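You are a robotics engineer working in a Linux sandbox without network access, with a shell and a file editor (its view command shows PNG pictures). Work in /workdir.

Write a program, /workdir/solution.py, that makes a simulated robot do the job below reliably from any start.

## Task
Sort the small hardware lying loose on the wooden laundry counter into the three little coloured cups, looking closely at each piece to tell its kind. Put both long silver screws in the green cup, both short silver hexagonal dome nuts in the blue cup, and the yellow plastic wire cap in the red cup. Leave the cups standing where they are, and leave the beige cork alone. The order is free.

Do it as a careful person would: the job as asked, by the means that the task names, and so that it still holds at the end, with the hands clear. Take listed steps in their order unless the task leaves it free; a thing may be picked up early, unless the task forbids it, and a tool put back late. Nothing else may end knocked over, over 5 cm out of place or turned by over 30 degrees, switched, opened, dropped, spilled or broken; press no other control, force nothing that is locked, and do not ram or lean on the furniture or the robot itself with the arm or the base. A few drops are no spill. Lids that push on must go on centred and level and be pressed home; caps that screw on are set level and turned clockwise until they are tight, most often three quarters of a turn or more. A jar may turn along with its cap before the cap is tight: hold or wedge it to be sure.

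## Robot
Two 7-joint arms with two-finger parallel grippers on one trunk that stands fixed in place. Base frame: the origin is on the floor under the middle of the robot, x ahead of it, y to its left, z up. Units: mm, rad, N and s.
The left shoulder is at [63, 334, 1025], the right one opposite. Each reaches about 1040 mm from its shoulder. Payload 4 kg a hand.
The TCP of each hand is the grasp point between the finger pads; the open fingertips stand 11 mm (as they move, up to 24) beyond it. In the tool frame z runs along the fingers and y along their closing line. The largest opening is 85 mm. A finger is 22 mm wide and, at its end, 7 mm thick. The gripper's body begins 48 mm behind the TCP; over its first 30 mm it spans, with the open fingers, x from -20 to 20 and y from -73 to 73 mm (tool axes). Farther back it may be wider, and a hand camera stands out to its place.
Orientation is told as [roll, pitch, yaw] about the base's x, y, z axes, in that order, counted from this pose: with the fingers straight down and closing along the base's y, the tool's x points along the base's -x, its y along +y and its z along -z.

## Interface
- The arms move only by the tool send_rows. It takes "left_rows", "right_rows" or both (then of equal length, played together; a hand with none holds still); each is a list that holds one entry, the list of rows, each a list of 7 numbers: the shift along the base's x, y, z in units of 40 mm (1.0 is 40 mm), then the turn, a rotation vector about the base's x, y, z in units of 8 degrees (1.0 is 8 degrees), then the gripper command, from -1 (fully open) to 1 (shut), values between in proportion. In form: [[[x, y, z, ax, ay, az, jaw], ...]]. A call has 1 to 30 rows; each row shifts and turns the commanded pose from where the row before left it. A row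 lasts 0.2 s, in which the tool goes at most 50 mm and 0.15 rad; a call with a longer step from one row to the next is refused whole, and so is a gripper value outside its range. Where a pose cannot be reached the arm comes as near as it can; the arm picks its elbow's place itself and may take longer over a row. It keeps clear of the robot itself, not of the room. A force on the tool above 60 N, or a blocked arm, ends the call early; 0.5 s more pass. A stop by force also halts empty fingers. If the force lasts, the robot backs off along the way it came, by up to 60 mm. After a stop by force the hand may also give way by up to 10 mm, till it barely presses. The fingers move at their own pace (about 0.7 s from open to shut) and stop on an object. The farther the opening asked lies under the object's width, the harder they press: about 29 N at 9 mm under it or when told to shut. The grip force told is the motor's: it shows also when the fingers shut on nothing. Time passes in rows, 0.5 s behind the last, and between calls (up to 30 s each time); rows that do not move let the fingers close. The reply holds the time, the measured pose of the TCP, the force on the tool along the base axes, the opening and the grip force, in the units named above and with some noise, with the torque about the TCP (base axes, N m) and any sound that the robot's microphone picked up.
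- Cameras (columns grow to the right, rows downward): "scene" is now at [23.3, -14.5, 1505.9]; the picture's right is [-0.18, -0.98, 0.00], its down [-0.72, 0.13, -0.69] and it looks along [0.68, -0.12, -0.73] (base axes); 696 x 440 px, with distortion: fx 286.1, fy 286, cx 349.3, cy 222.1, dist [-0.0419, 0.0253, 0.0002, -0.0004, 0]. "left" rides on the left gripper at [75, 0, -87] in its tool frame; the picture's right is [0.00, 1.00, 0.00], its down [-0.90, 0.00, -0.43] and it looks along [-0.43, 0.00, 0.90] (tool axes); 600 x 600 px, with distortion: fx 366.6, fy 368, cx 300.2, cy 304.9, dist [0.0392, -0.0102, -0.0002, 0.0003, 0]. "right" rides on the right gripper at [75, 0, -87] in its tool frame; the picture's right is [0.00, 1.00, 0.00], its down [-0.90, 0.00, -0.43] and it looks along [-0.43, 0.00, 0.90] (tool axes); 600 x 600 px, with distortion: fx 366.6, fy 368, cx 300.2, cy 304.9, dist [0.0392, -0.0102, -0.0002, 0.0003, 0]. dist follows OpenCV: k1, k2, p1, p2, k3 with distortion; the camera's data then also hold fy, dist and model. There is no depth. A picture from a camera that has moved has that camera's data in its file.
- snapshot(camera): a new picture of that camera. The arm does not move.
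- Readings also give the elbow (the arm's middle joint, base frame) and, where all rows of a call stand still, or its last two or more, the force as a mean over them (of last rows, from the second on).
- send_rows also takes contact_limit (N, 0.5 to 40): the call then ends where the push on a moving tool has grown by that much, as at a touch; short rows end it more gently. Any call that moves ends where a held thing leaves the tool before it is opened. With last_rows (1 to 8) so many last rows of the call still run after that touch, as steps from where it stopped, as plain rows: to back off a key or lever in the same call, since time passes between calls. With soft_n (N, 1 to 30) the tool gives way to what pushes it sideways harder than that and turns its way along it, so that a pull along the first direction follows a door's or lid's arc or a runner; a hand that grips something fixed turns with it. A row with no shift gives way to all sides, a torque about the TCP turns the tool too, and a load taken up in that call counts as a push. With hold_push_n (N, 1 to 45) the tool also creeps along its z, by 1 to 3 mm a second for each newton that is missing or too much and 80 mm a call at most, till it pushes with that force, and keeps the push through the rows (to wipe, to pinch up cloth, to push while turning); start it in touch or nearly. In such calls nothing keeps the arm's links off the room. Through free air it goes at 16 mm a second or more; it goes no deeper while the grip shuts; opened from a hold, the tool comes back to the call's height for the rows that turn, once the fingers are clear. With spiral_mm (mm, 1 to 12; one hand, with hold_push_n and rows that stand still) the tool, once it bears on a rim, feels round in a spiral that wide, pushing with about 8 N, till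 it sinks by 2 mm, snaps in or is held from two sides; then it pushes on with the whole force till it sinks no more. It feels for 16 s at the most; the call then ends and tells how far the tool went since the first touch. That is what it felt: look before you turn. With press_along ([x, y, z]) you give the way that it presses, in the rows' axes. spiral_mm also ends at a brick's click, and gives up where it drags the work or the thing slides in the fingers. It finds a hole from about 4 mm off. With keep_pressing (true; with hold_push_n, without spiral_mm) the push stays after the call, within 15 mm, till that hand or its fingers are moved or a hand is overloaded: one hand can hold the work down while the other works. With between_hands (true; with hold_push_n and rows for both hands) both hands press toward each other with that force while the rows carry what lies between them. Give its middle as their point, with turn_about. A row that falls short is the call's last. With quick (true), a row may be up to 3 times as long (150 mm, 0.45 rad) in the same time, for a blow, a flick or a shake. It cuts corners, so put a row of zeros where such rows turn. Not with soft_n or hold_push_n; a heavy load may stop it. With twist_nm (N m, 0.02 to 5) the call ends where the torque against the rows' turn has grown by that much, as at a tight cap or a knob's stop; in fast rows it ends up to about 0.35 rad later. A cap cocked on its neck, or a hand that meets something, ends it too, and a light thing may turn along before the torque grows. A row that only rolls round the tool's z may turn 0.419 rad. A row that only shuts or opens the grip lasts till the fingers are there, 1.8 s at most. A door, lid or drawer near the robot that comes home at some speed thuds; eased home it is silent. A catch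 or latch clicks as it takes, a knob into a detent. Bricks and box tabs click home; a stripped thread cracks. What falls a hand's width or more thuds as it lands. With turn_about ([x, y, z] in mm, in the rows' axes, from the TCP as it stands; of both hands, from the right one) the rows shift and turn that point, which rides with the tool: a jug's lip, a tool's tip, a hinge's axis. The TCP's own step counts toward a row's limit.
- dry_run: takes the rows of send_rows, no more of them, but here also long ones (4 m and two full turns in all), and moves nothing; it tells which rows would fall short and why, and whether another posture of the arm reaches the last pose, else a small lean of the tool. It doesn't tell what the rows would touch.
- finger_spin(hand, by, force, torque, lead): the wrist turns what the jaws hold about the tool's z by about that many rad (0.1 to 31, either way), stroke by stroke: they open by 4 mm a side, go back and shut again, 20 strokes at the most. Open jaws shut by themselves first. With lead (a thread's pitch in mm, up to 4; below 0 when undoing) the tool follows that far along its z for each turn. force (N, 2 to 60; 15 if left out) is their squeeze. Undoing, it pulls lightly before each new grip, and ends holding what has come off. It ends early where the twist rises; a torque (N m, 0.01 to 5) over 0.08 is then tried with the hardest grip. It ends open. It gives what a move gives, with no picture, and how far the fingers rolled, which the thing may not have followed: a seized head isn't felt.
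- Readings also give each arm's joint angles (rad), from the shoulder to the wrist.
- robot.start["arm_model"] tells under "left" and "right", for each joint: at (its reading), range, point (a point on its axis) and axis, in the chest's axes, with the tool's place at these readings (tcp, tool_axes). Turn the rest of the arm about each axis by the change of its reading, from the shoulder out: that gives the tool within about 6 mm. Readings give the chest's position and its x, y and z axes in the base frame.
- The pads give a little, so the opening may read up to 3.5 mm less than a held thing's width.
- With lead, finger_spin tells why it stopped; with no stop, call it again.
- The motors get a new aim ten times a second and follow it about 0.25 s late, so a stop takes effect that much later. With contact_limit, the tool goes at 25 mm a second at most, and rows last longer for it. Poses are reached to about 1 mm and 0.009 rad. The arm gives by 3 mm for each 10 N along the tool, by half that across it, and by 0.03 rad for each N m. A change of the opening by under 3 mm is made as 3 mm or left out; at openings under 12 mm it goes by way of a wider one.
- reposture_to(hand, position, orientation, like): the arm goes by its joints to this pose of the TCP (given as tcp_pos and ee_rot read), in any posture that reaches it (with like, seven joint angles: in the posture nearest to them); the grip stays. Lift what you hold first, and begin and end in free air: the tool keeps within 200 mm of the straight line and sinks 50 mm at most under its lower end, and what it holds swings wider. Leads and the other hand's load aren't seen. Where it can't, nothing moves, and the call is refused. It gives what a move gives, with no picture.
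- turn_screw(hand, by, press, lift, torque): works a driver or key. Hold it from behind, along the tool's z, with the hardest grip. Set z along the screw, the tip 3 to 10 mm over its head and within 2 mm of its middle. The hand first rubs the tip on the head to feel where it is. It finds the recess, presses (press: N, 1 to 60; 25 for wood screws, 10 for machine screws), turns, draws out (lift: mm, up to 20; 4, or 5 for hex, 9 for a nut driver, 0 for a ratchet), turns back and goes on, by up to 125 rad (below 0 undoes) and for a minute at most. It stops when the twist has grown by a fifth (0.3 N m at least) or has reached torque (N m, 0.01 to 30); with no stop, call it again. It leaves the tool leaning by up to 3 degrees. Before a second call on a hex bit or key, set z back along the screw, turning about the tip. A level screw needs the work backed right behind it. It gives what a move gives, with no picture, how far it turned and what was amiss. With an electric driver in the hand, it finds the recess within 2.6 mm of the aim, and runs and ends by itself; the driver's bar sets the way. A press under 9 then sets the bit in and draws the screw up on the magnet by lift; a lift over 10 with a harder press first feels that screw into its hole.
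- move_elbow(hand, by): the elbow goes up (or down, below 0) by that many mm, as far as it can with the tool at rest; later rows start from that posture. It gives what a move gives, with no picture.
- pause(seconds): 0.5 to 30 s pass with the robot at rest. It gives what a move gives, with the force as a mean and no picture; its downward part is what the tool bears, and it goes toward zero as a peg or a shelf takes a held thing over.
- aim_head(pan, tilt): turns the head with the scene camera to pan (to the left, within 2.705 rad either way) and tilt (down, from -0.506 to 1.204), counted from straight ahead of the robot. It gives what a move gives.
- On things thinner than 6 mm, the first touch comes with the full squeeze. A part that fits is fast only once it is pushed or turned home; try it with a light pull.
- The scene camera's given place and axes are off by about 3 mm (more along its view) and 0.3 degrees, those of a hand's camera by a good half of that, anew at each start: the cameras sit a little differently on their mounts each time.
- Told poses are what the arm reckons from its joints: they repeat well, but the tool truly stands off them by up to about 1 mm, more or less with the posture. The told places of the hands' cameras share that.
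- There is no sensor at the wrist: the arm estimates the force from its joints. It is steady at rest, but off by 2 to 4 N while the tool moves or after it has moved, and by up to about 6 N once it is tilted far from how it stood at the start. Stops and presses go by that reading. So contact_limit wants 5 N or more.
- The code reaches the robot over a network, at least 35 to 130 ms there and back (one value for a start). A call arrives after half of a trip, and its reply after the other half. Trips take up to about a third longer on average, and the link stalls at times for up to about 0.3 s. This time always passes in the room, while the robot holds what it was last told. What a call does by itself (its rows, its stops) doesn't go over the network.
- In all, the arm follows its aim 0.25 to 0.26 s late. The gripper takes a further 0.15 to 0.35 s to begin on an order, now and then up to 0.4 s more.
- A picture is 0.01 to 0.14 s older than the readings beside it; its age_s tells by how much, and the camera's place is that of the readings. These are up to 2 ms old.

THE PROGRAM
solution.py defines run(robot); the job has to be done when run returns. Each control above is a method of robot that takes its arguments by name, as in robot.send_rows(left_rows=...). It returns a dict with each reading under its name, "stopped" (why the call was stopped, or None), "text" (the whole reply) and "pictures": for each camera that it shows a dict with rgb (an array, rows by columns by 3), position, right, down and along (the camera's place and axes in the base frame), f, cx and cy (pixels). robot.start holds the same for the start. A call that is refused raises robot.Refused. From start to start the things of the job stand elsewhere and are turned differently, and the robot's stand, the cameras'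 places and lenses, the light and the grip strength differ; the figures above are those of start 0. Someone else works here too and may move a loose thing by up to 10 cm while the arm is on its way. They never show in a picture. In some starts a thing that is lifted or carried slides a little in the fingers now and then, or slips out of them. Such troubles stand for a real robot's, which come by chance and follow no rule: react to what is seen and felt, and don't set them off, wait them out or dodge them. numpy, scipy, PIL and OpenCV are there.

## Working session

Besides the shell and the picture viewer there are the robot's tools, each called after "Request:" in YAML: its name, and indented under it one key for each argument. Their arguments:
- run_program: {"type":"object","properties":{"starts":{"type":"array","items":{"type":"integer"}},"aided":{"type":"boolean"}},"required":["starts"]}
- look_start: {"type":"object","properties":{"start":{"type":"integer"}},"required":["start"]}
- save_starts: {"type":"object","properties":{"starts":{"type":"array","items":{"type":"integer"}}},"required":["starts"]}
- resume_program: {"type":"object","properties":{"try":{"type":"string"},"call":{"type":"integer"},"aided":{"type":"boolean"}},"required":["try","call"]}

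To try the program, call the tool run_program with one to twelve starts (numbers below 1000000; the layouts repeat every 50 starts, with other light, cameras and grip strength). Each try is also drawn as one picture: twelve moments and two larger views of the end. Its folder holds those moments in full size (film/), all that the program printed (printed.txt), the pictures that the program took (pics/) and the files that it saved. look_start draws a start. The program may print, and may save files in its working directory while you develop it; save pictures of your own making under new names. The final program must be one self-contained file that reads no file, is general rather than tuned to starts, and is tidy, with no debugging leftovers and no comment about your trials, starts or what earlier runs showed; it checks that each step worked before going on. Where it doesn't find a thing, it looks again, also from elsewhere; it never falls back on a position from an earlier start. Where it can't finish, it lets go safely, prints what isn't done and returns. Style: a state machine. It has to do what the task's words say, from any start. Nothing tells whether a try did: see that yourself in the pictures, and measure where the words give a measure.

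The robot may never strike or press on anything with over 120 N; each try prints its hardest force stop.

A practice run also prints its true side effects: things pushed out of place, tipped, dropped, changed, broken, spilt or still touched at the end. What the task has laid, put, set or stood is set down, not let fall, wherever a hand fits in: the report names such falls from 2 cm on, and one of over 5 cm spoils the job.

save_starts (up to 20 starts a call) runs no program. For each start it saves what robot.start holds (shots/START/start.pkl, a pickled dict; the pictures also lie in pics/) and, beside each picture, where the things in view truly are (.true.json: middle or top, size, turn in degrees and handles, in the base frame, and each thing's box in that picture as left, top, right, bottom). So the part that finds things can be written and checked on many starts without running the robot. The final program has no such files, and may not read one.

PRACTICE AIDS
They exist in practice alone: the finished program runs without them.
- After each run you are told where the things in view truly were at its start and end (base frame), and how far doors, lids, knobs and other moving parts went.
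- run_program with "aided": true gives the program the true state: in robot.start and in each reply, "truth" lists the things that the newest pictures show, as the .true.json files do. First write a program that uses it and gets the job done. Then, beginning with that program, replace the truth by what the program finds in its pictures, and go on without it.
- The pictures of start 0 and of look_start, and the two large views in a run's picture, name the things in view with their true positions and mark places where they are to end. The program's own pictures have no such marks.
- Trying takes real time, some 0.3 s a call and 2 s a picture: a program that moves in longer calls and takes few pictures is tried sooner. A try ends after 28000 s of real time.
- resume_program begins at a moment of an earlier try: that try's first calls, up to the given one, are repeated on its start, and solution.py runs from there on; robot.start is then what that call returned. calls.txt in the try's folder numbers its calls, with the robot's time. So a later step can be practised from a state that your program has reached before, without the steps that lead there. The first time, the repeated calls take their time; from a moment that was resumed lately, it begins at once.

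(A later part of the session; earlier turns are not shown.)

```bash
cd /workdir; cat > tr.py <<'E'
import json,pickle,sys,glob
def truth(s):
    T={}
    for c in ['scene','left','right']:
        for t in json.load(open(f'shots/{s}/pics/000_{c}.true.json'))['things']:
            T[(t['name'],tuple(t['centre']))]=t
    return list(T.values())
if __name__=='__main__':
  for s in range(30):
    d=pickle.load(open(f'shots/{s}/start.pkl','rb'))
    print('==',s,d['left_tcp_pos'],d['left_ee_rot'],d['right_tcp_pos'],d['right_ee_rot'],d['head pan, tilt'],d['chest position'])
    for t in sorted(truth(s),key=lambda t:t['name']):
        if 'drawer' in t['name'] or t['centre'][2]>1100: continue
        print('   ',t['name'],t['centre'],t.get('size'),t.get('yaw'),t.get('tilt'))
E
python3 tr.py
```

```text
== 0 [369.5, 66.6, 1176.9] [0.0, 0.001, -0.002] [402.0, -223.7, 1123.0] [0.001, -0.003, 0.0] [-0.182, 0.813] [-0.0, 0.1, 1024.7]
    cap nut [565.0, -258.0, 906.0] [16.0, 18.0, 13.0] -146.0 0
    cap nut [683.0, -73.0, 906.0] [16.0, 18.0, 13.0] -150.0 0
    empty root soda can [560.0, -510.0, 961.0] [66.0, 66.0, 122.0] 120.0 0
    muffin cup [702.0, -233.0, 916.0] [66.0, 57.0, 31.0] -17.0 0
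    muffin cup [817.0, -170.0, 916.0] [66.0, 57.0, 31.0] 142.0 0
    muffin cup [765.0, 18.0, 916.0] [66.0, 57.0, 31.0] 160.0 0
    wire cap [611.0, -223.0, 911.0] [14.0, 14.0, 22.0] 112.0 0
    wood screw [631.0, -159.0, 903.0] [9.0, 37.0, 9.0] 159.0 4
    wood screw [582.0, 19.0, 903.0] [9.0, 37.0, 9.0] 167.0 4
== 1 [437.7, 140.6, 1122.2] [0.0, 0.0, 0.002] [370.7, -272.2, 1148.2] [-0.002, 0.0, 0.0] [-0.267, 0.813] [0.0, -0.0, 1024.7]
    cap nut [704.0, -244.0, 906.0] [16.0, 18.0, 13.0] -16.0 0
    cap nut [681.0, -11.0, 906.0] [16.0, 18.0, 13.0] 22.0 0
    cork [587.0, 180.0, 915.0] [22.0, 22.0, 30.0] 90.0 0
    empty root soda can [560.0, -510.0, 961.0] [66.0, 66.0, 122.0] 120.0 0
    muffin cup [598.0, -237.0, 916.0] [66.0, 57.0, 31.0] 34.0 0
    muffin cup [638.0, -116.0, 916.0] [66.0, 57.0, 31.0] 92.0 0
    muffin cup [602.0, 68.0, 916.0] [66.0, 57.0, 31.0] 141.0 0
    wire cap [492.0, -55.0, 911.0] [14.0, 14.0, 22.0] -74.0 0
    wood screw [520.0, -294.0, 903.0] [9.0, 37.0, 9.0] -63.0 4
    wood screw [627.0, -46.0, 903.0] [9.0, 37.0, 9.0] -18.0 4
== 2 [370.7, 60.9, 1178.4] [0.0, 0.0, 0.0] [387.4, -247.5, 1178.7] [-0.002, -0.002, 0.002] [-0.035, 0.873] [-0.2, 0.1, 1024.9]
    cap nut [608.0, -390.0, 906.0] [16.0, 18.0, 13.0] -178.0 0
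    cap nut [514.0, 205.0, 906.0] [16.0, 18.0, 13.0] -4.0 0
    cork [602.0, 180.0, 915.0] [22.0, 22.0, 30.0] 90.0 0
    empty lime fizz can [560.0, -600.0, 961.0] [66.0, 66.0, 122.0] 90.0 0
    empty root soda can [560.0, -510.0, 961.0] [66.0, 66.0, 122.0] 120.0 0
    muffin cup [664.0, -141.0, 916.0] [66.0, 57.0, 31.0] 18.0 0
    muffin cup [745.0, -47.0, 916.0] [66.0, 57.0, 31.0] 169.0 0
    muffin cup [632.0, 70.0, 916.0] [66.0, 57.0, 31.0] -131.0 0
    wire cap [551.0, -115.0, 911.0] [14.0, 14.0, 22.0] -34.0 0
    wood screw [581.0, -89.0, 903.0] [9.0, 37.0, 9.0] 4.0 4
    wood screw [504.0, -330.0, 903.0] [9.0, 37.0, 9.0] 130.0 4
== 3 [449.0, 95.9, 1121.9] [0.002, 0.0, 0.0] [307.1, -217.8, 1208.9] [0.0, 0.0, 0.0] [-0.473, 0.635] [-0.1, -0.0, 1024.9]
    cap nut [718.0, -420.0, 906.0] [16.0, 18.0, 13.0] -120.0 0
    cap nut [794.0, 50.0, 906.0] [16.0, 18.0, 13.0] 18.0 0
    cork [725.0, 180.0, 915.0] [22.0, 22.0, 30.0] 90.0 0
    muffin cup [807.0, -361.0, 916.0] [66.0, 57.0, 31.0] -15.0 0
    muffin cup [823.0, -157.0, 916.0] [66.0, 57.0, 31.0] 170.0 0
    muffin cup [624.0, -91.0, 916.0] [66.0, 57.0, 31.0] -80.0 0
    wire cap [710.0, -150.0, 911.0] [14.0, 14.0, 22.0] -66.0 0
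    wood screw [527.0, -230.0, 903.0] [9.0, 37.0, 9.0] -101.0 4
    wood screw [474.0, 5.0, 903.0] [9.0, 37.0, 9.0] 63.0 4
== 4 [364.2, 93.7, 1192.2] [0.002, -0.002, 0.0] [313.7, -208.0, 1232.1] [0.0, 0.0, 0.0] [-0.255, 0.773] [-0.1, -0.2, 1024.8]
    cap nut [552.0, -89.0, 906.0] [16.0, 18.0, 13.0] 59.0 0
    cap nut [479.0, 163.0, 906.0] [16.0, 18.0, 13.0] 159.0 0
    cork [608.0, 180.0, 915.0] [22.0, 22.0, 30.0] 90.0 0
    muffin cup [596.0, -240.0, 916.0] [66.0, 57.0, 31.0] 38.0 0
    muffin cup [808.0, -175.0, 916.0] [66.0, 57.0, 31.0] 149.0 0
    muffin cup [644.0, -2.0, 916.0] [66.0, 57.0, 31.0] 70.0 0
    wire cap [512.0, 225.0, 911.0] [14.0, 14.0, 22.0] -106.0 0
    wood screw [474.0, -342.0, 903.0] [9.0, 37.0, 9.0] 83.0 4
    wood screw [504.0, -204.0, 903.0] [9.0, 37.0, 9.0] 110.0 4
== 5 [365.6, 89.4, 1201.0] [0.0, 0.0, 0.0] [419.3, -187.9, 1159.0] [0.0, 0.0, 0.002] [0.03, 0.691] [0.0, -0.1, 1024.7]
    cap nut [534.0, -113.0, 906.0] [16.0, 18.0, 13.0] -45.0 0
    cap nut [758.0, -51.0, 906.0] [16.0, 18.0, 13.0] 137.0 0
    empty root soda can [560.0, -510.0, 961.0] [66.0, 66.0, 122.0] 120.0 0
    muffin cup [627.0, -145.0, 916.0] [66.0, 57.0, 31.0] 36.0 0
    muffin cup [845.0, -79.0, 916.0] [66.0, 57.0, 31.0] 134.0 0
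    muffin cup [729.0, 90.0, 916.0] [66.0, 57.0, 31.0] -95.0 0
    wire cap [806.0, 69.0, 911.0] [14.0, 14.0, 22.0] -170.0 0
    wood screw [703.0, -199.0, 903.0] [9.0, 37.0, 9.0] 59.0 4
    wood screw [710.0, -21.0, 903.0] [9.0, 37.0, 9.0] 82.0 4
== 6 [369.1, 73.7, 1190.3] [0.0, 0.0, 0.0] [396.0, -233.8, 1122.3] [0.002, -0.002, 0.002] [-0.229, 0.698] [-0.0, 0.1, 1024.7]
    cap nut [705.0, -406.0, 906.0] [16.0, 18.0, 13.0] -112.0 0
    cap nut [609.0, 159.0, 906.0] [16.0, 18.0, 13.0] 145.0 0
    empty root soda can [560.0, -510.0, 961.0] [66.0, 66.0, 122.0] 120.0 0
    muffin cup [758.0, -238.0, 916.0] [66.0, 57.0, 31.0] 153.0 0
    muffin cup [827.0, -117.0, 916.0] [66.0, 57.0, 31.0] 120.0 0
    muffin cup [701.0, 45.0, 916.0] [66.0, 57.0, 31.0] 119.0 0
    wire cap [593.0, 77.0, 911.0] [14.0, 14.0, 22.0] 116.0 0
    wood screw [607.0, -245.0, 903.0] [9.0, 37.0, 9.0] 24.0 4
    wood screw [607.0, -153.0, 903.0] [9.0, 37.0, 9.0] 117.0 4
== 7 [457.6, 43.9, 1156.5] [0.0, 0.0, 0.0] [377.0, -263.9, 1145.0] [0.0, 0.0, 0.0] [-0.302, 0.653] [0.1, -0.1, 1024.7]
    cap nut [746.0, -462.0, 906.0] [16.0, 18.0, 13.0] -38.0 0
    cap nut [760.0, 54.0, 906.0] [16.0, 18.0, 13.0] 41.0 0
    cork [639.0, 130.0, 915.0] [22.0, 22.0, 30.0] 90.0 0
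    empty root soda can [610.0, -560.0, 961.0] [66.0, 66.0, 122.0] 120.0 0
    muffin cup [714.0, -267.0, 916.0] [66.0, 57.0, 31.0] 98.0 0
    muffin cup [734.0, -163.0, 916.0] [66.0, 57.0, 31.0] 172.0 0
    muffin cup [676.0, 15.0, 916.0] [66.0, 57.0, 31.0] 101.0 0
    wire cap [735.0, -17.0, 911.0] [14.0, 14.0, 22.0] -150.0 0
    wood screw [566.0, -169.0, 903.0] [9.0, 37.0, 9.0] 44.0 4
    wood screw [600.0, -231.0, 903.0] [9.0, 37.0, 9.0] -80.0 4
== 8 [359.5, 111.3, 1189.4] [0.0, 0.0, 0.0] [304.4, -222.0, 1220.5] [0.002, 0.0, -0.002] [-0.077, 0.543] [-0.1, 0.1, 1024.6]
    cap nut [788.0, -376.0, 906.0] [16.0, 18.0, 13.0] -15.0 0
    cap nut [672.0, 99.0, 906.0] [16.0, 18.0, 13.0] 40.0 0
    muffin cup [851.0, -327.0, 916.0] [66.0, 57.0, 31.0] -113.0 0
    muffin cup [861.0, -180.0, 916.0] [66.0, 57.0, 31.0] -158.0 0
    muffin cup [835.0, -59.0, 916.0] [66.0, 57.0, 31.0] 167.0 0
    wire cap [688.0, 135.0, 911.0] [14.0, 14.0, 22.0] -155.0 0
    wood screw [755.0, -108.0, 903.0] [9.0, 37.0, 9.0] 9.0 4
    wood screw [653.0, -75.0, 903.0] [9.0, 37.0, 9.0] 145.0 4
== 9 [370.9, 61.4, 1208.2] [-0.002, 0.0, 0.0] [404.5, -219.3, 1122.3] [0.0, 0.0, 0.0] [-0.225, 0.627] [-0.0, -0.1, 1024.8]
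    cap nut [514.0, -188.0, 906.0] [16.0, 18.0, 13.0] -23.0 0
    cap nut [766.0, 122.0, 906.0] [16.0, 18.0, 13.0] -120.0 0
    empty root soda can [560.0, -510.0, 961.0] [66.0, 66.0, 122.0] 120.0 0
    muffin cup [759.0, -357.0, 916.0] [66.0, 57.0, 31.0] 172.0 0
    muffin cup [771.0, -158.0, 916.0] [66.0, 57.0, 31.0] 53.0 0
    muffin cup [720.0, -55.0, 916.0] [66.0, 57.0, 31.0] 16.0 0
    wire cap [590.0, 93.0, 911.0] [14.0, 14.0, 22.0] 82.0 0
    wood screw [656.0, -358.0, 903.0] [9.0, 37.0, 9.0] 96.0 4
    wood screw [613.0, -45.0, 903.0] [9.0, 37.0, 9.0] 81.0 4
== 10 [361.5, 104.3, 1150.8] [0.0, 0.0, 0.0] [347.8, -144.8, 1158.3] [0.0, 0.0, 0.0] [-0.045, 0.862] [0.1, 0.1, 1024.9]
    cap nut [719.0, -271.0, 906.0] [16.0, 18.0, 13.0] 164.0 0
    cap nut [586.0, 255.0, 906.0] [16.0, 18.0, 13.0] 9.0 0
    cork [660.0, 251.0, 915.0] [22.0, 22.0, 30.0] 90.0 0
    muffin cup [491.0, -133.0, 916.0] [66.0, 57.0, 31.0] -128.0 0
    muffin cup [730.0, -106.0, 916.0] [66.0, 57.0, 31.0] -164.0 0
    muffin cup [617.0, 92.0, 916.0] [66.0, 57.0, 31.0] -98.0 0
    wire cap [559.0, 169.0, 911.0] [14.0, 14.0, 22.0] -44.0 0
    wood screw [730.0, -236.0, 903.0] [9.0, 37.0, 9.0] 109.0 4
    wood screw [588.0, -80.0, 903.0] [9.0, 37.0, 9.0] 75.0 4
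== 11 [361.4, 107.4, 1148.5] [-0.002, 0.0, 0.005] [351.7, -133.6, 1180.9] [0.0, 0.0, 0.0] [-0.024, 0.593] [0.1, -0.0, 1024.7]
    cap nut [590.0, -220.0, 906.0] [16.0, 18.0, 13.0] 103.0 0
    cap nut [488.0, 120.0, 906.0] [16.0, 18.0, 13.0] -34.0 0
    cork [660.0, 229.0, 915.0] [22.0, 22.0, 30.0] 90.0 0
    muffin cup [839.0, -135.0, 916.0] [66.0, 57.0, 31.0] 127.0 0
    muffin cup [838.0, 8.0, 916.0] [66.0, 57.0, 31.0] 145.0 0
    muffin cup [603.0, 38.0, 916.0] [66.0, 57.0, 31.0] -130.0 0
    wire cap [721.0, -66.0, 911.0] [14.0, 14.0, 22.0] -26.0 0
    wood screw [469.0, -26.0, 903.0] [9.0, 37.0, 9.0] -48.0 4
    wood screw [649.0, 161.0, 903.0] [9.0, 37.0, 9.0] 36.0 4
== 12 [459.5, 16.3, 1189.5] [0.0, 0.0, 0.002] [350.4, -415.4, 1188.2] [0.0, 0.0, 0.0] [-0.094, 0.735] [-0.0, -0.0, 1024.8]
    cap nut [612.0, -487.0, 906.0] [16.0, 18.0, 13.0] -31.0 0
    cap nut [528.0, -132.0, 906.0] [16.0, 18.0, 13.0] 42.0 0
    cork [610.0, 55.0, 915.0] [22.0, 22.0, 30.0] 90.0 0
    empty lime fizz can [510.0, -650.0, 961.0] [66.0, 66.0, 122.0] 90.0 0
    empty root soda can [510.0, -560.0, 961.0] [66.0, 66.0, 122.0] 120.0 0
    muffin cup [771.0, -298.0, 916.0] [66.0, 57.0, 31.0] -44.0 0
    muffin cup [702.0, -128.0, 916.0] [66.0, 57.0, 31.0] 37.0 0
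    muffin cup [639.0, -36.0, 916.0] [66.0, 57.0, 31.0] -84.0 0
    rechargeable battery [670.0, -521.0, 907.0] [14.0, 50.0, 14.0] 90.0 9
    rechargeable battery [670.0, -556.0, 907.0] [14.0, 50.0, 14.0] 98.0 9
    wire cap [466.0, -193.0, 911.0] [14.0, 14.0, 22.0] -7.0 0
    wood screw [705.0, -450.0, 903.0] [9.0, 37.0, 9.0] -45.0 4
    wood screw [626.0, -379.0, 903.0] [9.0, 37.0, 9.0] 41.0 4
== 13 [437.0, 143.8, 1122.4] [0.0, -0.002, 0.0] [406.0, -215.7, 1154.4] [0.002, 0.0, 0.0] [0.138, 0.838] [-0.1, -0.0, 1024.9]
    cap nut [752.0, -339.0, 906.0] [16.0, 18.0, 13.0] 13.0 0
    cap nut [627.0, 126.0, 906.0] [16.0, 18.0, 13.0] -178.0 0
    cork [617.0, 180.0, 915.0] [22.0, 22.0, 30.0] 90.0 0
    empty root soda can [560.0, -510.0, 961.0] [66.0, 66.0, 122.0] 120.0 0
    muffin cup [794.0, -262.0, 916.0] [66.0, 57.0, 31.0] -117.0 0
    muffin cup [717.0, -142.0, 916.0] [66.0, 57.0, 31.0] -119.0 0
    muffin cup [548.0, -30.0, 916.0] [66.0, 57.0, 31.0] -85.0 0
    tumble dryer start button [484.0, 365.0, 760.0] None None None
    wire cap [483.0, 163.0, 911.0] [14.0, 14.0, 22.0] 147.0 0
    wood screw [546.0, -320.0, 903.0] [9.0, 37.0, 9.0] 94.0 4
    wood screw [482.0, 78.0, 903.0] [9.0, 37.0, 9.0] 3.0 4
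== 14 [446.8, 107.3, 1122.2] [0.0, 0.0, -0.002] [383.7, -252.9, 1192.2] [0.0, 0.0, 0.0] [-0.042, 0.787] [-0.0, -0.0, 1024.9]
    cap nut [507.0, -372.0, 906.0] [16.0, 18.0, 13.0] -94.0 0
    cap nut [749.0, 29.0, 906.0] [16.0, 18.0, 13.0] -138.0 0
    cork [660.0, 140.0, 915.0] [22.0, 22.0, 30.0] 90.0 0
    empty root soda can [560.0, -510.0, 961.0] [66.0, 66.0, 122.0] 120.0 0
    muffin cup [644.0, -251.0, 916.0] [66.0, 57.0, 31.0] -101.0 0
    muffin cup [824.0, -199.0, 916.0] [66.0, 57.0, 31.0] -132.0 0
    muffin cup [692.0, -47.0, 916.0] [66.0, 57.0, 31.0] 126.0 0
    tumble dryer start button [484.0, 365.0, 760.0] None None None
    wire cap [493.0, -50.0, 911.0] [14.0, 14.0, 22.0] -82.0 0
    wood screw [563.0, -118.0, 903.0] [9.0, 37.0, 9.0] 58.0 4
    wood screw [531.0, 30.0, 903.0] [9.0, 37.0, 9.0] -110.0 4
== 15 [441.4, 128.7, 1122.1] [0.0, 0.0, 0.0] [390.9, -242.8, 1177.8] [0.0, 0.0, 0.0] [-0.056, 0.833] [-0.0, -0.0, 1024.8]
    cap nut [483.0, -174.0, 906.0] [16.0, 18.0, 13.0] -70.0 0
    cap nut [517.0, -62.0, 906.0] [16.0, 18.0, 13.0] -179.0 0
    cork [660.0, 266.0, 915.0] [22.0, 22.0, 30.0] 90.0 0
    empty root soda can [560.0, -510.0, 961.0] [66.0, 66.0, 122.0] 120.0 0
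    muffin cup [825.0, -159.0, 916.0] [66.0, 57.0, 31.0] -174.0 0
    muffin cup [694.0, -72.0, 916.0] [66.0, 57.0, 31.0] 162.0 0
    muffin cup [627.0, 106.0, 916.0] [66.0, 57.0, 31.0] -32.0 0
    tumble dryer start button [484.0, 365.0, 760.0] None None None
    wire cap [567.0, -69.0, 911.0] [14.0, 14.0, 22.0] 130.0 0
    wood screw [527.0, -341.0, 903.0] [9.0, 37.0, 9.0] 101.0 4
    wood screw [764.0, -79.0, 903.0] [9.0, 37.0, 9.0] 26.0 4
== 16 [367.4, 81.0, 1178.4] [0.0, 0.0, 0.0] [384.5, -252.8, 1157.4] [0.0, 0.002, -0.002] [-0.302, 0.796] [0.1, -0.1, 1025.0]
    cap nut [587.0, -255.0, 906.0] [16.0, 18.0, 13.0] 95.0 0
    cap nut [474.0, 156.0, 906.0] [16.0, 18.0, 13.0] 135.0 0
    cork [607.0, 130.0, 915.0] [22.0, 22.0, 30.0] 90.0 0
    empty root soda can [560.0, -560.0, 961.0] [66.0, 66.0, 122.0] 120.0 0
    muffin cup [813.0, -344.0, 916.0] [66.0, 57.0, 31.0] -146.0 0
    muffin cup [688.0, -211.0, 916.0] [66.0, 57.0, 31.0] 152.0 0
    muffin cup [587.0, -83.0, 916.0] [66.0, 57.0, 31.0] -108.0 0
    wire cap [495.0, 46.0, 911.0] [14.0, 14.0, 22.0] 10.0 0
    wood screw [476.0, -319.0, 903.0] [9.0, 37.0, 9.0] -74.0 4
    wood screw [550.0, -292.0, 903.0] [9.0, 37.0, 9.0] 51.0 4
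== 17 [369.3, 70.1, 1196.7] [0.0, 0.0, 0.0] [372.5, -269.4, 1200.8] [0.0, 0.0, 0.002] [0.082, 0.578] [-0.2, -0.1, 1024.9]
    cap nut [604.0, -153.0, 906.0] [16.0, 18.0, 13.0] 120.0 0
    cap nut [569.0, 216.0, 906.0] [16.0, 18.0, 13.0] -95.0 0
    cork [628.0, 180.0, 915.0] [22.0, 22.0, 30.0] 90.0 0
    empty lime fizz can [560.0, -600.0, 961.0] [66.0, 66.0, 122.0] 90.0 0
    empty root soda can [560.0, -510.0, 961.0] [66.0, 66.0, 122.0] 120.0 0
    muffin cup [686.0, -278.0, 916.0] [66.0, 57.0, 31.0] -15.0 0
    muffin cup [829.0, -133.0, 916.0] [66.0, 57.0, 31.0] 58.0 0
    muffin cup [663.0, 33.0, 916.0] [66.0, 57.0, 31.0] -109.0 0
    wire cap [697.0, -71.0, 911.0] [14.0, 14.0, 22.0] -139.0 0
    wood screw [624.0, -350.0, 903.0] [9.0, 37.0, 9.0] 54.0 4
    wood screw [604.0, -225.0, 903.0] [9.0, 37.0, 9.0] 163.0 4
== 18 [456.7, 54.7, 1203.9] [0.0, 0.0, 0.0] [345.3, -303.5, 1228.9] [0.0, 0.002, 0.0] [0.093, 0.831] [-0.0, -0.0, 1024.8]
    cap nut [451.0, -171.0, 906.0] [16.0, 18.0, 13.0] -137.0 0
    cap nut [598.0, -105.0, 906.0] [16.0, 18.0, 13.0] 143.0 0
    cork [610.0, 184.0, 915.0] [22.0, 22.0, 30.0] 90.0 0
    empty root soda can [510.0, -560.0, 961.0] [66.0, 66.0, 122.0] 120.0 0
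    muffin cup [635.0, -208.0, 916.0] [66.0, 57.0, 31.0] -170.0 0
    muffin cup [668.0, -33.0, 916.0] [66.0, 57.0, 31.0] 25.0 0
    muffin cup [651.0, 95.0, 916.0] [66.0, 57.0, 31.0] -163.0 0
    wire cap [449.0, -206.0, 911.0] [14.0, 14.0, 22.0] 152.0 0
    wood screw [490.0, -237.0, 903.0] [9.0, 37.0, 9.0] 49.0 4
    wood screw [537.0, -169.0, 903.0] [9.0, 37.0, 9.0] 83.0 4
== 19 [363.3, 98.8, 1153.8] [0.0, 0.0, 0.0] [406.6, -215.0, 1150.7] [0.0, 0.0, 0.002] [-0.065, 0.456] [0.0, -0.0, 1024.9]
    cap nut [844.0, -391.0, 906.0] [16.0, 18.0, 13.0] 178.0 0
    cap nut [802.0, -127.0, 906.0] [16.0, 18.0, 13.0] 10.0 0
    empty root soda can [610.0, -510.0, 961.0] [66.0, 66.0, 122.0] 120.0 0
    muffin cup [811.0, -197.0, 916.0] [66.0, 57.0, 31.0] -57.0 0
    muffin cup [932.0, -159.0, 916.0] [66.0, 57.0, 31.0] -23.0 0
    muffin cup [824.0, 16.0, 916.0] [66.0, 57.0, 31.0] -69.0 0
    wire cap [767.0, 114.0, 911.0] [14.0, 14.0, 22.0] -81.0 0
    wood screw [765.0, -422.0, 903.0] [9.0, 37.0, 9.0] 70.0 4
    wood screw [710.0, 39.0, 903.0] [9.0, 37.0, 9.0] -65.0 4
== 20 [351.0, 134.2, 1171.9] [0.0, 0.0, -0.002] [427.4, -171.1, 1122.6] [0.0, -0.003, 0.005] [0.23, 0.965] [-0.2, -0.3, 1024.8]
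    cap nut [745.0, -262.0, 906.0] [16.0, 18.0, 13.0] -179.0 0
    cap nut [605.0, 161.0, 906.0] [16.0, 18.0, 13.0] -37.0 0
    cork [660.0, 224.0, 915.0] [22.0, 22.0, 30.0] 90.0 0
    empty root soda can [560.0, -510.0, 961.0] [66.0, 66.0, 122.0] 120.0 0
    muffin cup [753.0, -172.0, 916.0] [66.0, 57.0, 31.0] 99.0 0
    muffin cup [774.0, -77.0, 916.0] [66.0, 57.0, 31.0] 87.0 0
    muffin cup [674.0, 117.0, 916.0] [66.0, 57.0, 31.0] -55.0 0
    wire cap [529.0, 118.0, 911.0] [14.0, 14.0, 22.0] -87.0 0
    wood screw [544.0, -244.0, 903.0] [9.0, 37.0, 9.0] -12.0 4
    wood screw [702.0, -50.0, 903.0] [9.0, 37.0, 9.0] 69.0 4
== 21 [351.3, 134.4, 1209.6] [-0.002, -0.002, -0.002] [401.0, -226.7, 1121.7] [0.0, 0.002, -0.002] [-0.354, 0.607] [-0.0, 0.1, 1024.9]
    cap nut [500.0, -316.0, 906.0] [16.0, 18.0, 13.0] -178.0 0
    cap nut [729.0, 3.0, 906.0] [16.0, 18.0, 13.0] 70.0 0
    cork [660.0, 228.0, 915.0] [22.0, 22.0, 30.0] 90.0 0
    empty root soda can [560.0, -560.0, 961.0] [66.0, 66.0, 122.0] 120.0 0
    muffin cup [719.0, -184.0, 916.0] [66.0, 57.0, 31.0] 64.0 0
    muffin cup [836.0, -17.0, 916.0] [66.0, 57.0, 31.0] 177.0 0
    muffin cup [714.0, 76.0, 916.0] [66.0, 57.0, 31.0] 179.0 0
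    wire cap [531.0, 152.0, 911.0] [14.0, 14.0, 22.0] 161.0 0
    wood screw [554.0, -117.0, 903.0] [9.0, 37.0, 9.0] -117.0 4
    wood screw [597.0, -33.0, 903.0] [9.0, 37.0, 9.0] -114.0 4
== 22 [436.4, 144.5, 1122.0] [0.0, 0.0, 0.0] [412.3, -204.7, 1122.6] [0.0, -0.002, 0.0] [0.028, 0.658] [-0.1, -0.0, 1024.8]
    cap nut [587.0, -321.0, 906.0] [16.0, 18.0, 13.0] -161.0 0
    cap nut [484.0, 107.0, 906.0] [16.0, 18.0, 13.0] -46.0 0
    cork [660.0, 128.0, 915.0] [22.0, 22.0, 30.0] 90.0 0
    empty root soda can [560.0, -510.0, 961.0] [66.0, 66.0, 122.0] 120.0 0
    muffin cup [637.0, -220.0, 916.0] [66.0, 57.0, 31.0] 16.0 0
    muffin cup [780.0, -93.0, 916.0] [66.0, 57.0, 31.0] 7.0 0
    muffin cup [547.0, -67.0, 916.0] [66.0, 57.0, 31.0] 119.0 0
    tumble dryer start button [484.0, 365.0, 760.0] None None None
    wire cap [544.0, 114.0, 911.0] [14.0, 14.0, 22.0] -110.0 0
    wood screw [782.0, -248.0, 903.0] [9.0, 37.0, 9.0] 53.0 4
    wood screw [720.0, -9.0, 903.0] [9.0, 37.0, 9.0] 141.0 4
== 23 [375.2, 25.1, 1230.0] [0.0, 0.0, 0.002] [338.1, -311.2, 1206.3] [0.0, 0.002, 0.0] [-0.26, 0.81] [0.1, 0.1, 1024.7]
    cap nut [505.0, -264.0, 906.0] [16.0, 18.0, 13.0] 44.0 0
    cap nut [609.0, 129.0, 906.0] [16.0, 18.0, 13.0] 85.0 0
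    muffin cup [856.0, -352.0, 916.0] [66.0, 57.0, 31.0] -173.0 0
    muffin cup [824.0, -264.0, 916.0] [66.0, 57.0, 31.0] 150.0 0
    muffin cup [627.0, -167.0, 916.0] [66.0, 57.0, 31.0] 145.0 0
    wire cap [501.0, -160.0, 911.0] [14.0, 14.0, 22.0] 154.0 0
    wood screw [543.0, -334.0, 903.0] [9.0, 37.0, 9.0] 74.0 4
    wood screw [750.0, -77.0, 903.0] [9.0, 37.0, 9.0] -4.0 4
== 24 [371.1, 58.6, 1184.6] [0.004, 0.0, -0.002] [386.8, -249.5, 1173.3] [0.0, 0.0, 0.0] [-0.143, 0.672] [0.0, -0.0, 1024.6]
    cap nut [507.0, -107.0, 906.0] [16.0, 18.0, 13.0] -13.0 0
    cap nut [503.0, 47.0, 906.0] [16.0, 18.0, 13.0] -84.0 0
    cork [660.0, 166.0, 915.0] [22.0, 22.0, 30.0] 90.0 0
    empty root soda can [560.0, -560.0, 961.0] [66.0, 66.0, 122.0] 120.0 0
    muffin cup [812.0, -311.0, 916.0] [66.0, 57.0, 31.0] 66.0 0
    muffin cup [776.0, -180.0, 916.0] [66.0, 57.0, 31.0] -96.0 0
    muffin cup [758.0, -28.0, 916.0] [66.0, 57.0, 31.0] -115.0 0
    wire cap [667.0, 34.0, 911.0] [14.0, 14.0, 22.0] 46.0 0
    wood screw [534.0, -389.0, 903.0] [9.0, 37.0, 9.0] 131.0 4
    wood screw [478.0, -259.0, 903.0] [9.0, 37.0, 9.0] -75.0 4
== 25 [376.5, 1.4, 1240.7] [0.0, 0.0, 0.0] [466.8, -459.3, 1122.3] [-0.002, 0.0, 0.0] [-0.351, 0.834] [0.0, 0.1, 1024.6]
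    cap nut [592.0, -486.0, 906.0] [16.0, 18.0, 13.0] -136.0 0
    cap nut [495.0, 24.0, 906.0] [16.0, 18.0, 13.0] 151.0 0
    empty lime fizz can [510.0, -650.0, 961.0] [66.0, 66.0, 122.0] 90.0 0
    empty root soda can [510.0, -560.0, 961.0] [66.0, 66.0, 122.0] 120.0 0
    muffin cup [601.0, -312.0, 916.0] [66.0, 57.0, 31.0] 12.0 0
    muffin cup [647.0, -206.0, 916.0] [66.0, 57.0, 31.0] -119.0 0
    muffin cup [578.0, -44.0, 916.0] [66.0, 57.0, 31.0] -16.0 0
    rechargeable battery [670.0, -521.0, 907.0] [14.0, 50.0, 14.0] 90.0 9
    rechargeable battery [670.0, -556.0, 907.0] [14.0, 50.0, 14.0] 98.0 9
    wire cap [451.0, -219.0, 911.0] [14.0, 14.0, 22.0] 79.0 0
    wood screw [495.0, -32.0, 903.0] [9.0, 37.0, 9.0] -40.0 4
    wood screw [443.0, -80.0, 903.0] [9.0, 37.0, 9.0] -49.0 4
== 26 [459.6, 10.9, 1184.5] [0.0, -0.002, 0.0] [346.6, -301.9, 1171.0] [0.0, -0.002, 0.003] [-0.335, 0.862] [0.1, -0.0, 1024.7]
    cap nut [484.0, -322.0, 906.0] [16.0, 18.0, 13.0] -70.0 0
    cap nut [565.0, -127.0, 906.0] [16.0, 18.0, 13.0] 0.0 0
    cork [660.0, 94.0, 915.0] [22.0, 22.0, 30.0] 90.0 0
    empty root soda can [560.0, -510.0, 961.0] [66.0, 66.0, 122.0] 120.0 0
    muffin cup [740.0, -259.0, 916.0] [66.0, 57.0, 31.0] 81.0 0
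    muffin cup [812.0, -136.0, 916.0] [66.0, 57.0, 31.0] 94.0 0
    muffin cup [711.0, -39.0, 916.0] [66.0, 57.0, 31.0] -134.0 0
    wire cap [525.0, -144.0, 911.0] [14.0, 14.0, 22.0] 162.0 0
    wood screw [588.0, -261.0, 903.0] [9.0, 37.0, 9.0] -32.0 4
    wood screw [554.0, -412.0, 903.0] [9.0, 37.0, 9.0] 4.0 4
== 27 [457.0, 52.3, 1165.5] [0.0, 0.0, 0.002] [435.5, -445.2, 1122.3] [-0.002, 0.0, 0.0] [0.009, 0.74] [0.0, -0.1, 1024.8]
    cap nut [526.0, -469.0, 906.0] [16.0, 18.0, 13.0] 127.0 0
    cap nut [475.0, 151.0, 906.0] [16.0, 18.0, 13.0] -5.0 0
    cork [429.0, 130.0, 915.0] [22.0, 22.0, 30.0] 90.0 0
    empty lime fizz can [410.0, -650.0, 961.0] [66.0, 66.0, 122.0] 90.0 0
    empty root soda can [410.0, -560.0, 961.0] [66.0, 66.0, 122.0] 120.0 0
    muffin cup [567.0, -286.0, 916.0] [66.0, 57.0, 31.0] 132.0 0
    muffin cup [565.0, -134.0, 916.0] [66.0, 57.0, 31.0] -75.0 0
    muffin cup [375.0, -54.0, 916.0] [66.0, 57.0, 31.0] -21.0 0
    rechargeable battery [570.0, -521.0, 907.0] [14.0, 50.0, 14.0] 90.0 9
    rechargeable battery [570.0, -556.0, 907.0] [14.0, 50.0, 14.0] 98.0 9
    rechargeable battery [570.0, -591.0, 907.0] [14.0, 50.0, 14.0] 106.0 9
    rechargeable battery [571.0, -626.0, 907.0] [14.0, 50.0, 14.0] 114.0 9
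    wire cap [362.0, -142.0, 911.0] [14.0, 14.0, 22.0] -167.0 0
    wood screw [484.0, -218.0, 903.0] [9.0, 37.0, 9.0] -2.0 4
    wood screw [381.0, -278.0, 903.0] [9.0, 37.0, 9.0] 20.0 4
== 28 [543.4, -0.6, 1122.1] [0.0, 0.0, 0.0] [336.1, -313.7, 1196.5] [0.0, 0.002, 0.003] [-0.449, 0.623] [-0.1, 0.2, 1024.8]
    cap nut [595.0, -410.0, 906.0] [16.0, 18.0, 13.0] 8.0 0
    cap nut [799.0, -143.0, 906.0] [16.0, 18.0, 13.0] 28.0 0
    cork [710.0, 46.0, 915.0] [22.0, 22.0, 30.0] 90.0 0
    muffin cup [860.0, -406.0, 916.0] [66.0, 57.0, 31.0] -166.0 0
    muffin cup [731.0, -298.0, 916.0] [66.0, 57.0, 31.0] 5.0 0
    muffin cup [704.0, -135.0, 916.0] [66.0, 57.0, 31.0] -13.0 0
    wire cap [561.0, -162.0, 911.0] [14.0, 14.0, 22.0] -178.0 0
    wood screw [757.0, -229.0, 903.0] [9.0, 37.0, 9.0] 19.0 4
    wood screw [591.0, -43.0, 903.0] [9.0, 37.0, 9.0] -33.0 4
== 29 [429.8, 162.8, 1146.7] [0.0, 0.0, 0.0] [385.6, -250.3, 1122.0] [0.0, 0.0, 0.002] [-0.274, 0.668] [-0.1, 0.1, 1024.8]
    cap nut [636.0, -441.0, 906.0] [16.0, 18.0, 13.0] 100.0 0
    cap nut [666.0, 128.0, 906.0] [16.0, 18.0, 13.0] 49.0 0
    cork [650.0, 180.0, 915.0] [22.0, 22.0, 30.0] 90.0 0
    empty root soda can [610.0, -510.0, 961.0] [66.0, 66.0, 122.0] 120.0 0
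    muffin cup [575.0, -203.0, 916.0] [66.0, 57.0, 31.0] 27.0 0
    muffin cup [774.0, -102.0, 916.0] [66.0, 57.0, 31.0] -47.0 0
    muffin cup [648.0, -42.0, 916.0] [66.0, 57.0, 31.0] 154.0 0
    wire cap [528.0, 166.0, 911.0] [14.0, 14.0, 22.0] 85.0 0
    wood screw [753.0, -188.0, 903.0] [9.0, 37.0, 9.0] -63.0 4
    wood screw [543.0, 70.0, 903.0] [9.0, 37.0, 9.0] 128.0 4
```

```bash
cd /workdir; cat > mont.py <<'E'
import cv2,numpy as np,sys
def mont(ims,cols,scale=1.0):
    ims=[cv2.resize(i,None,fx=scale,fy=scale,interpolation=cv2.INTER_AREA if scale<1 else cv2.INTER_CUBIC) if scale!=1 else i for i in ims]
    h=max(i.shape[0] for i in ims);w=max(i.shape[1] for i in ims)
    rows=(len(ims)+cols-1)//cols
    M=np.zeros((rows*h,cols*w,3),np.uint8)
    for k,i in enumerate(ims):
        M[k//cols*h:k//cols*h+i.shape[0],k%cols*w:k%cols*w+i.shape[1]]=i
    return M
E
mkdir -p v; python3 -c "
from mont import *
import pickle
def g(s,c):
    im=pickle.load(open(f'shots/{s}/start.pkl','rb'))['pictures'][c]['rgb'][:,:,::-1].copy()
    cv2.putText(im,str(s),(5,25),0,0.9,(0,0,255),2);return im
cv2.imwrite('v/a.png',mont([g(s,'scene') for s in [1,2,3,8,12,19]],2))
cv2.imwrite('v/b.png',mont([g(s,'scene') for s in [10,25,27,28,17,15]],2))
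cv2.imwrite('v/c.png',mont([g(s,c) for c in ['right','left'] for s in [12,27,4]],3))
"
```

```text
(no output)
```

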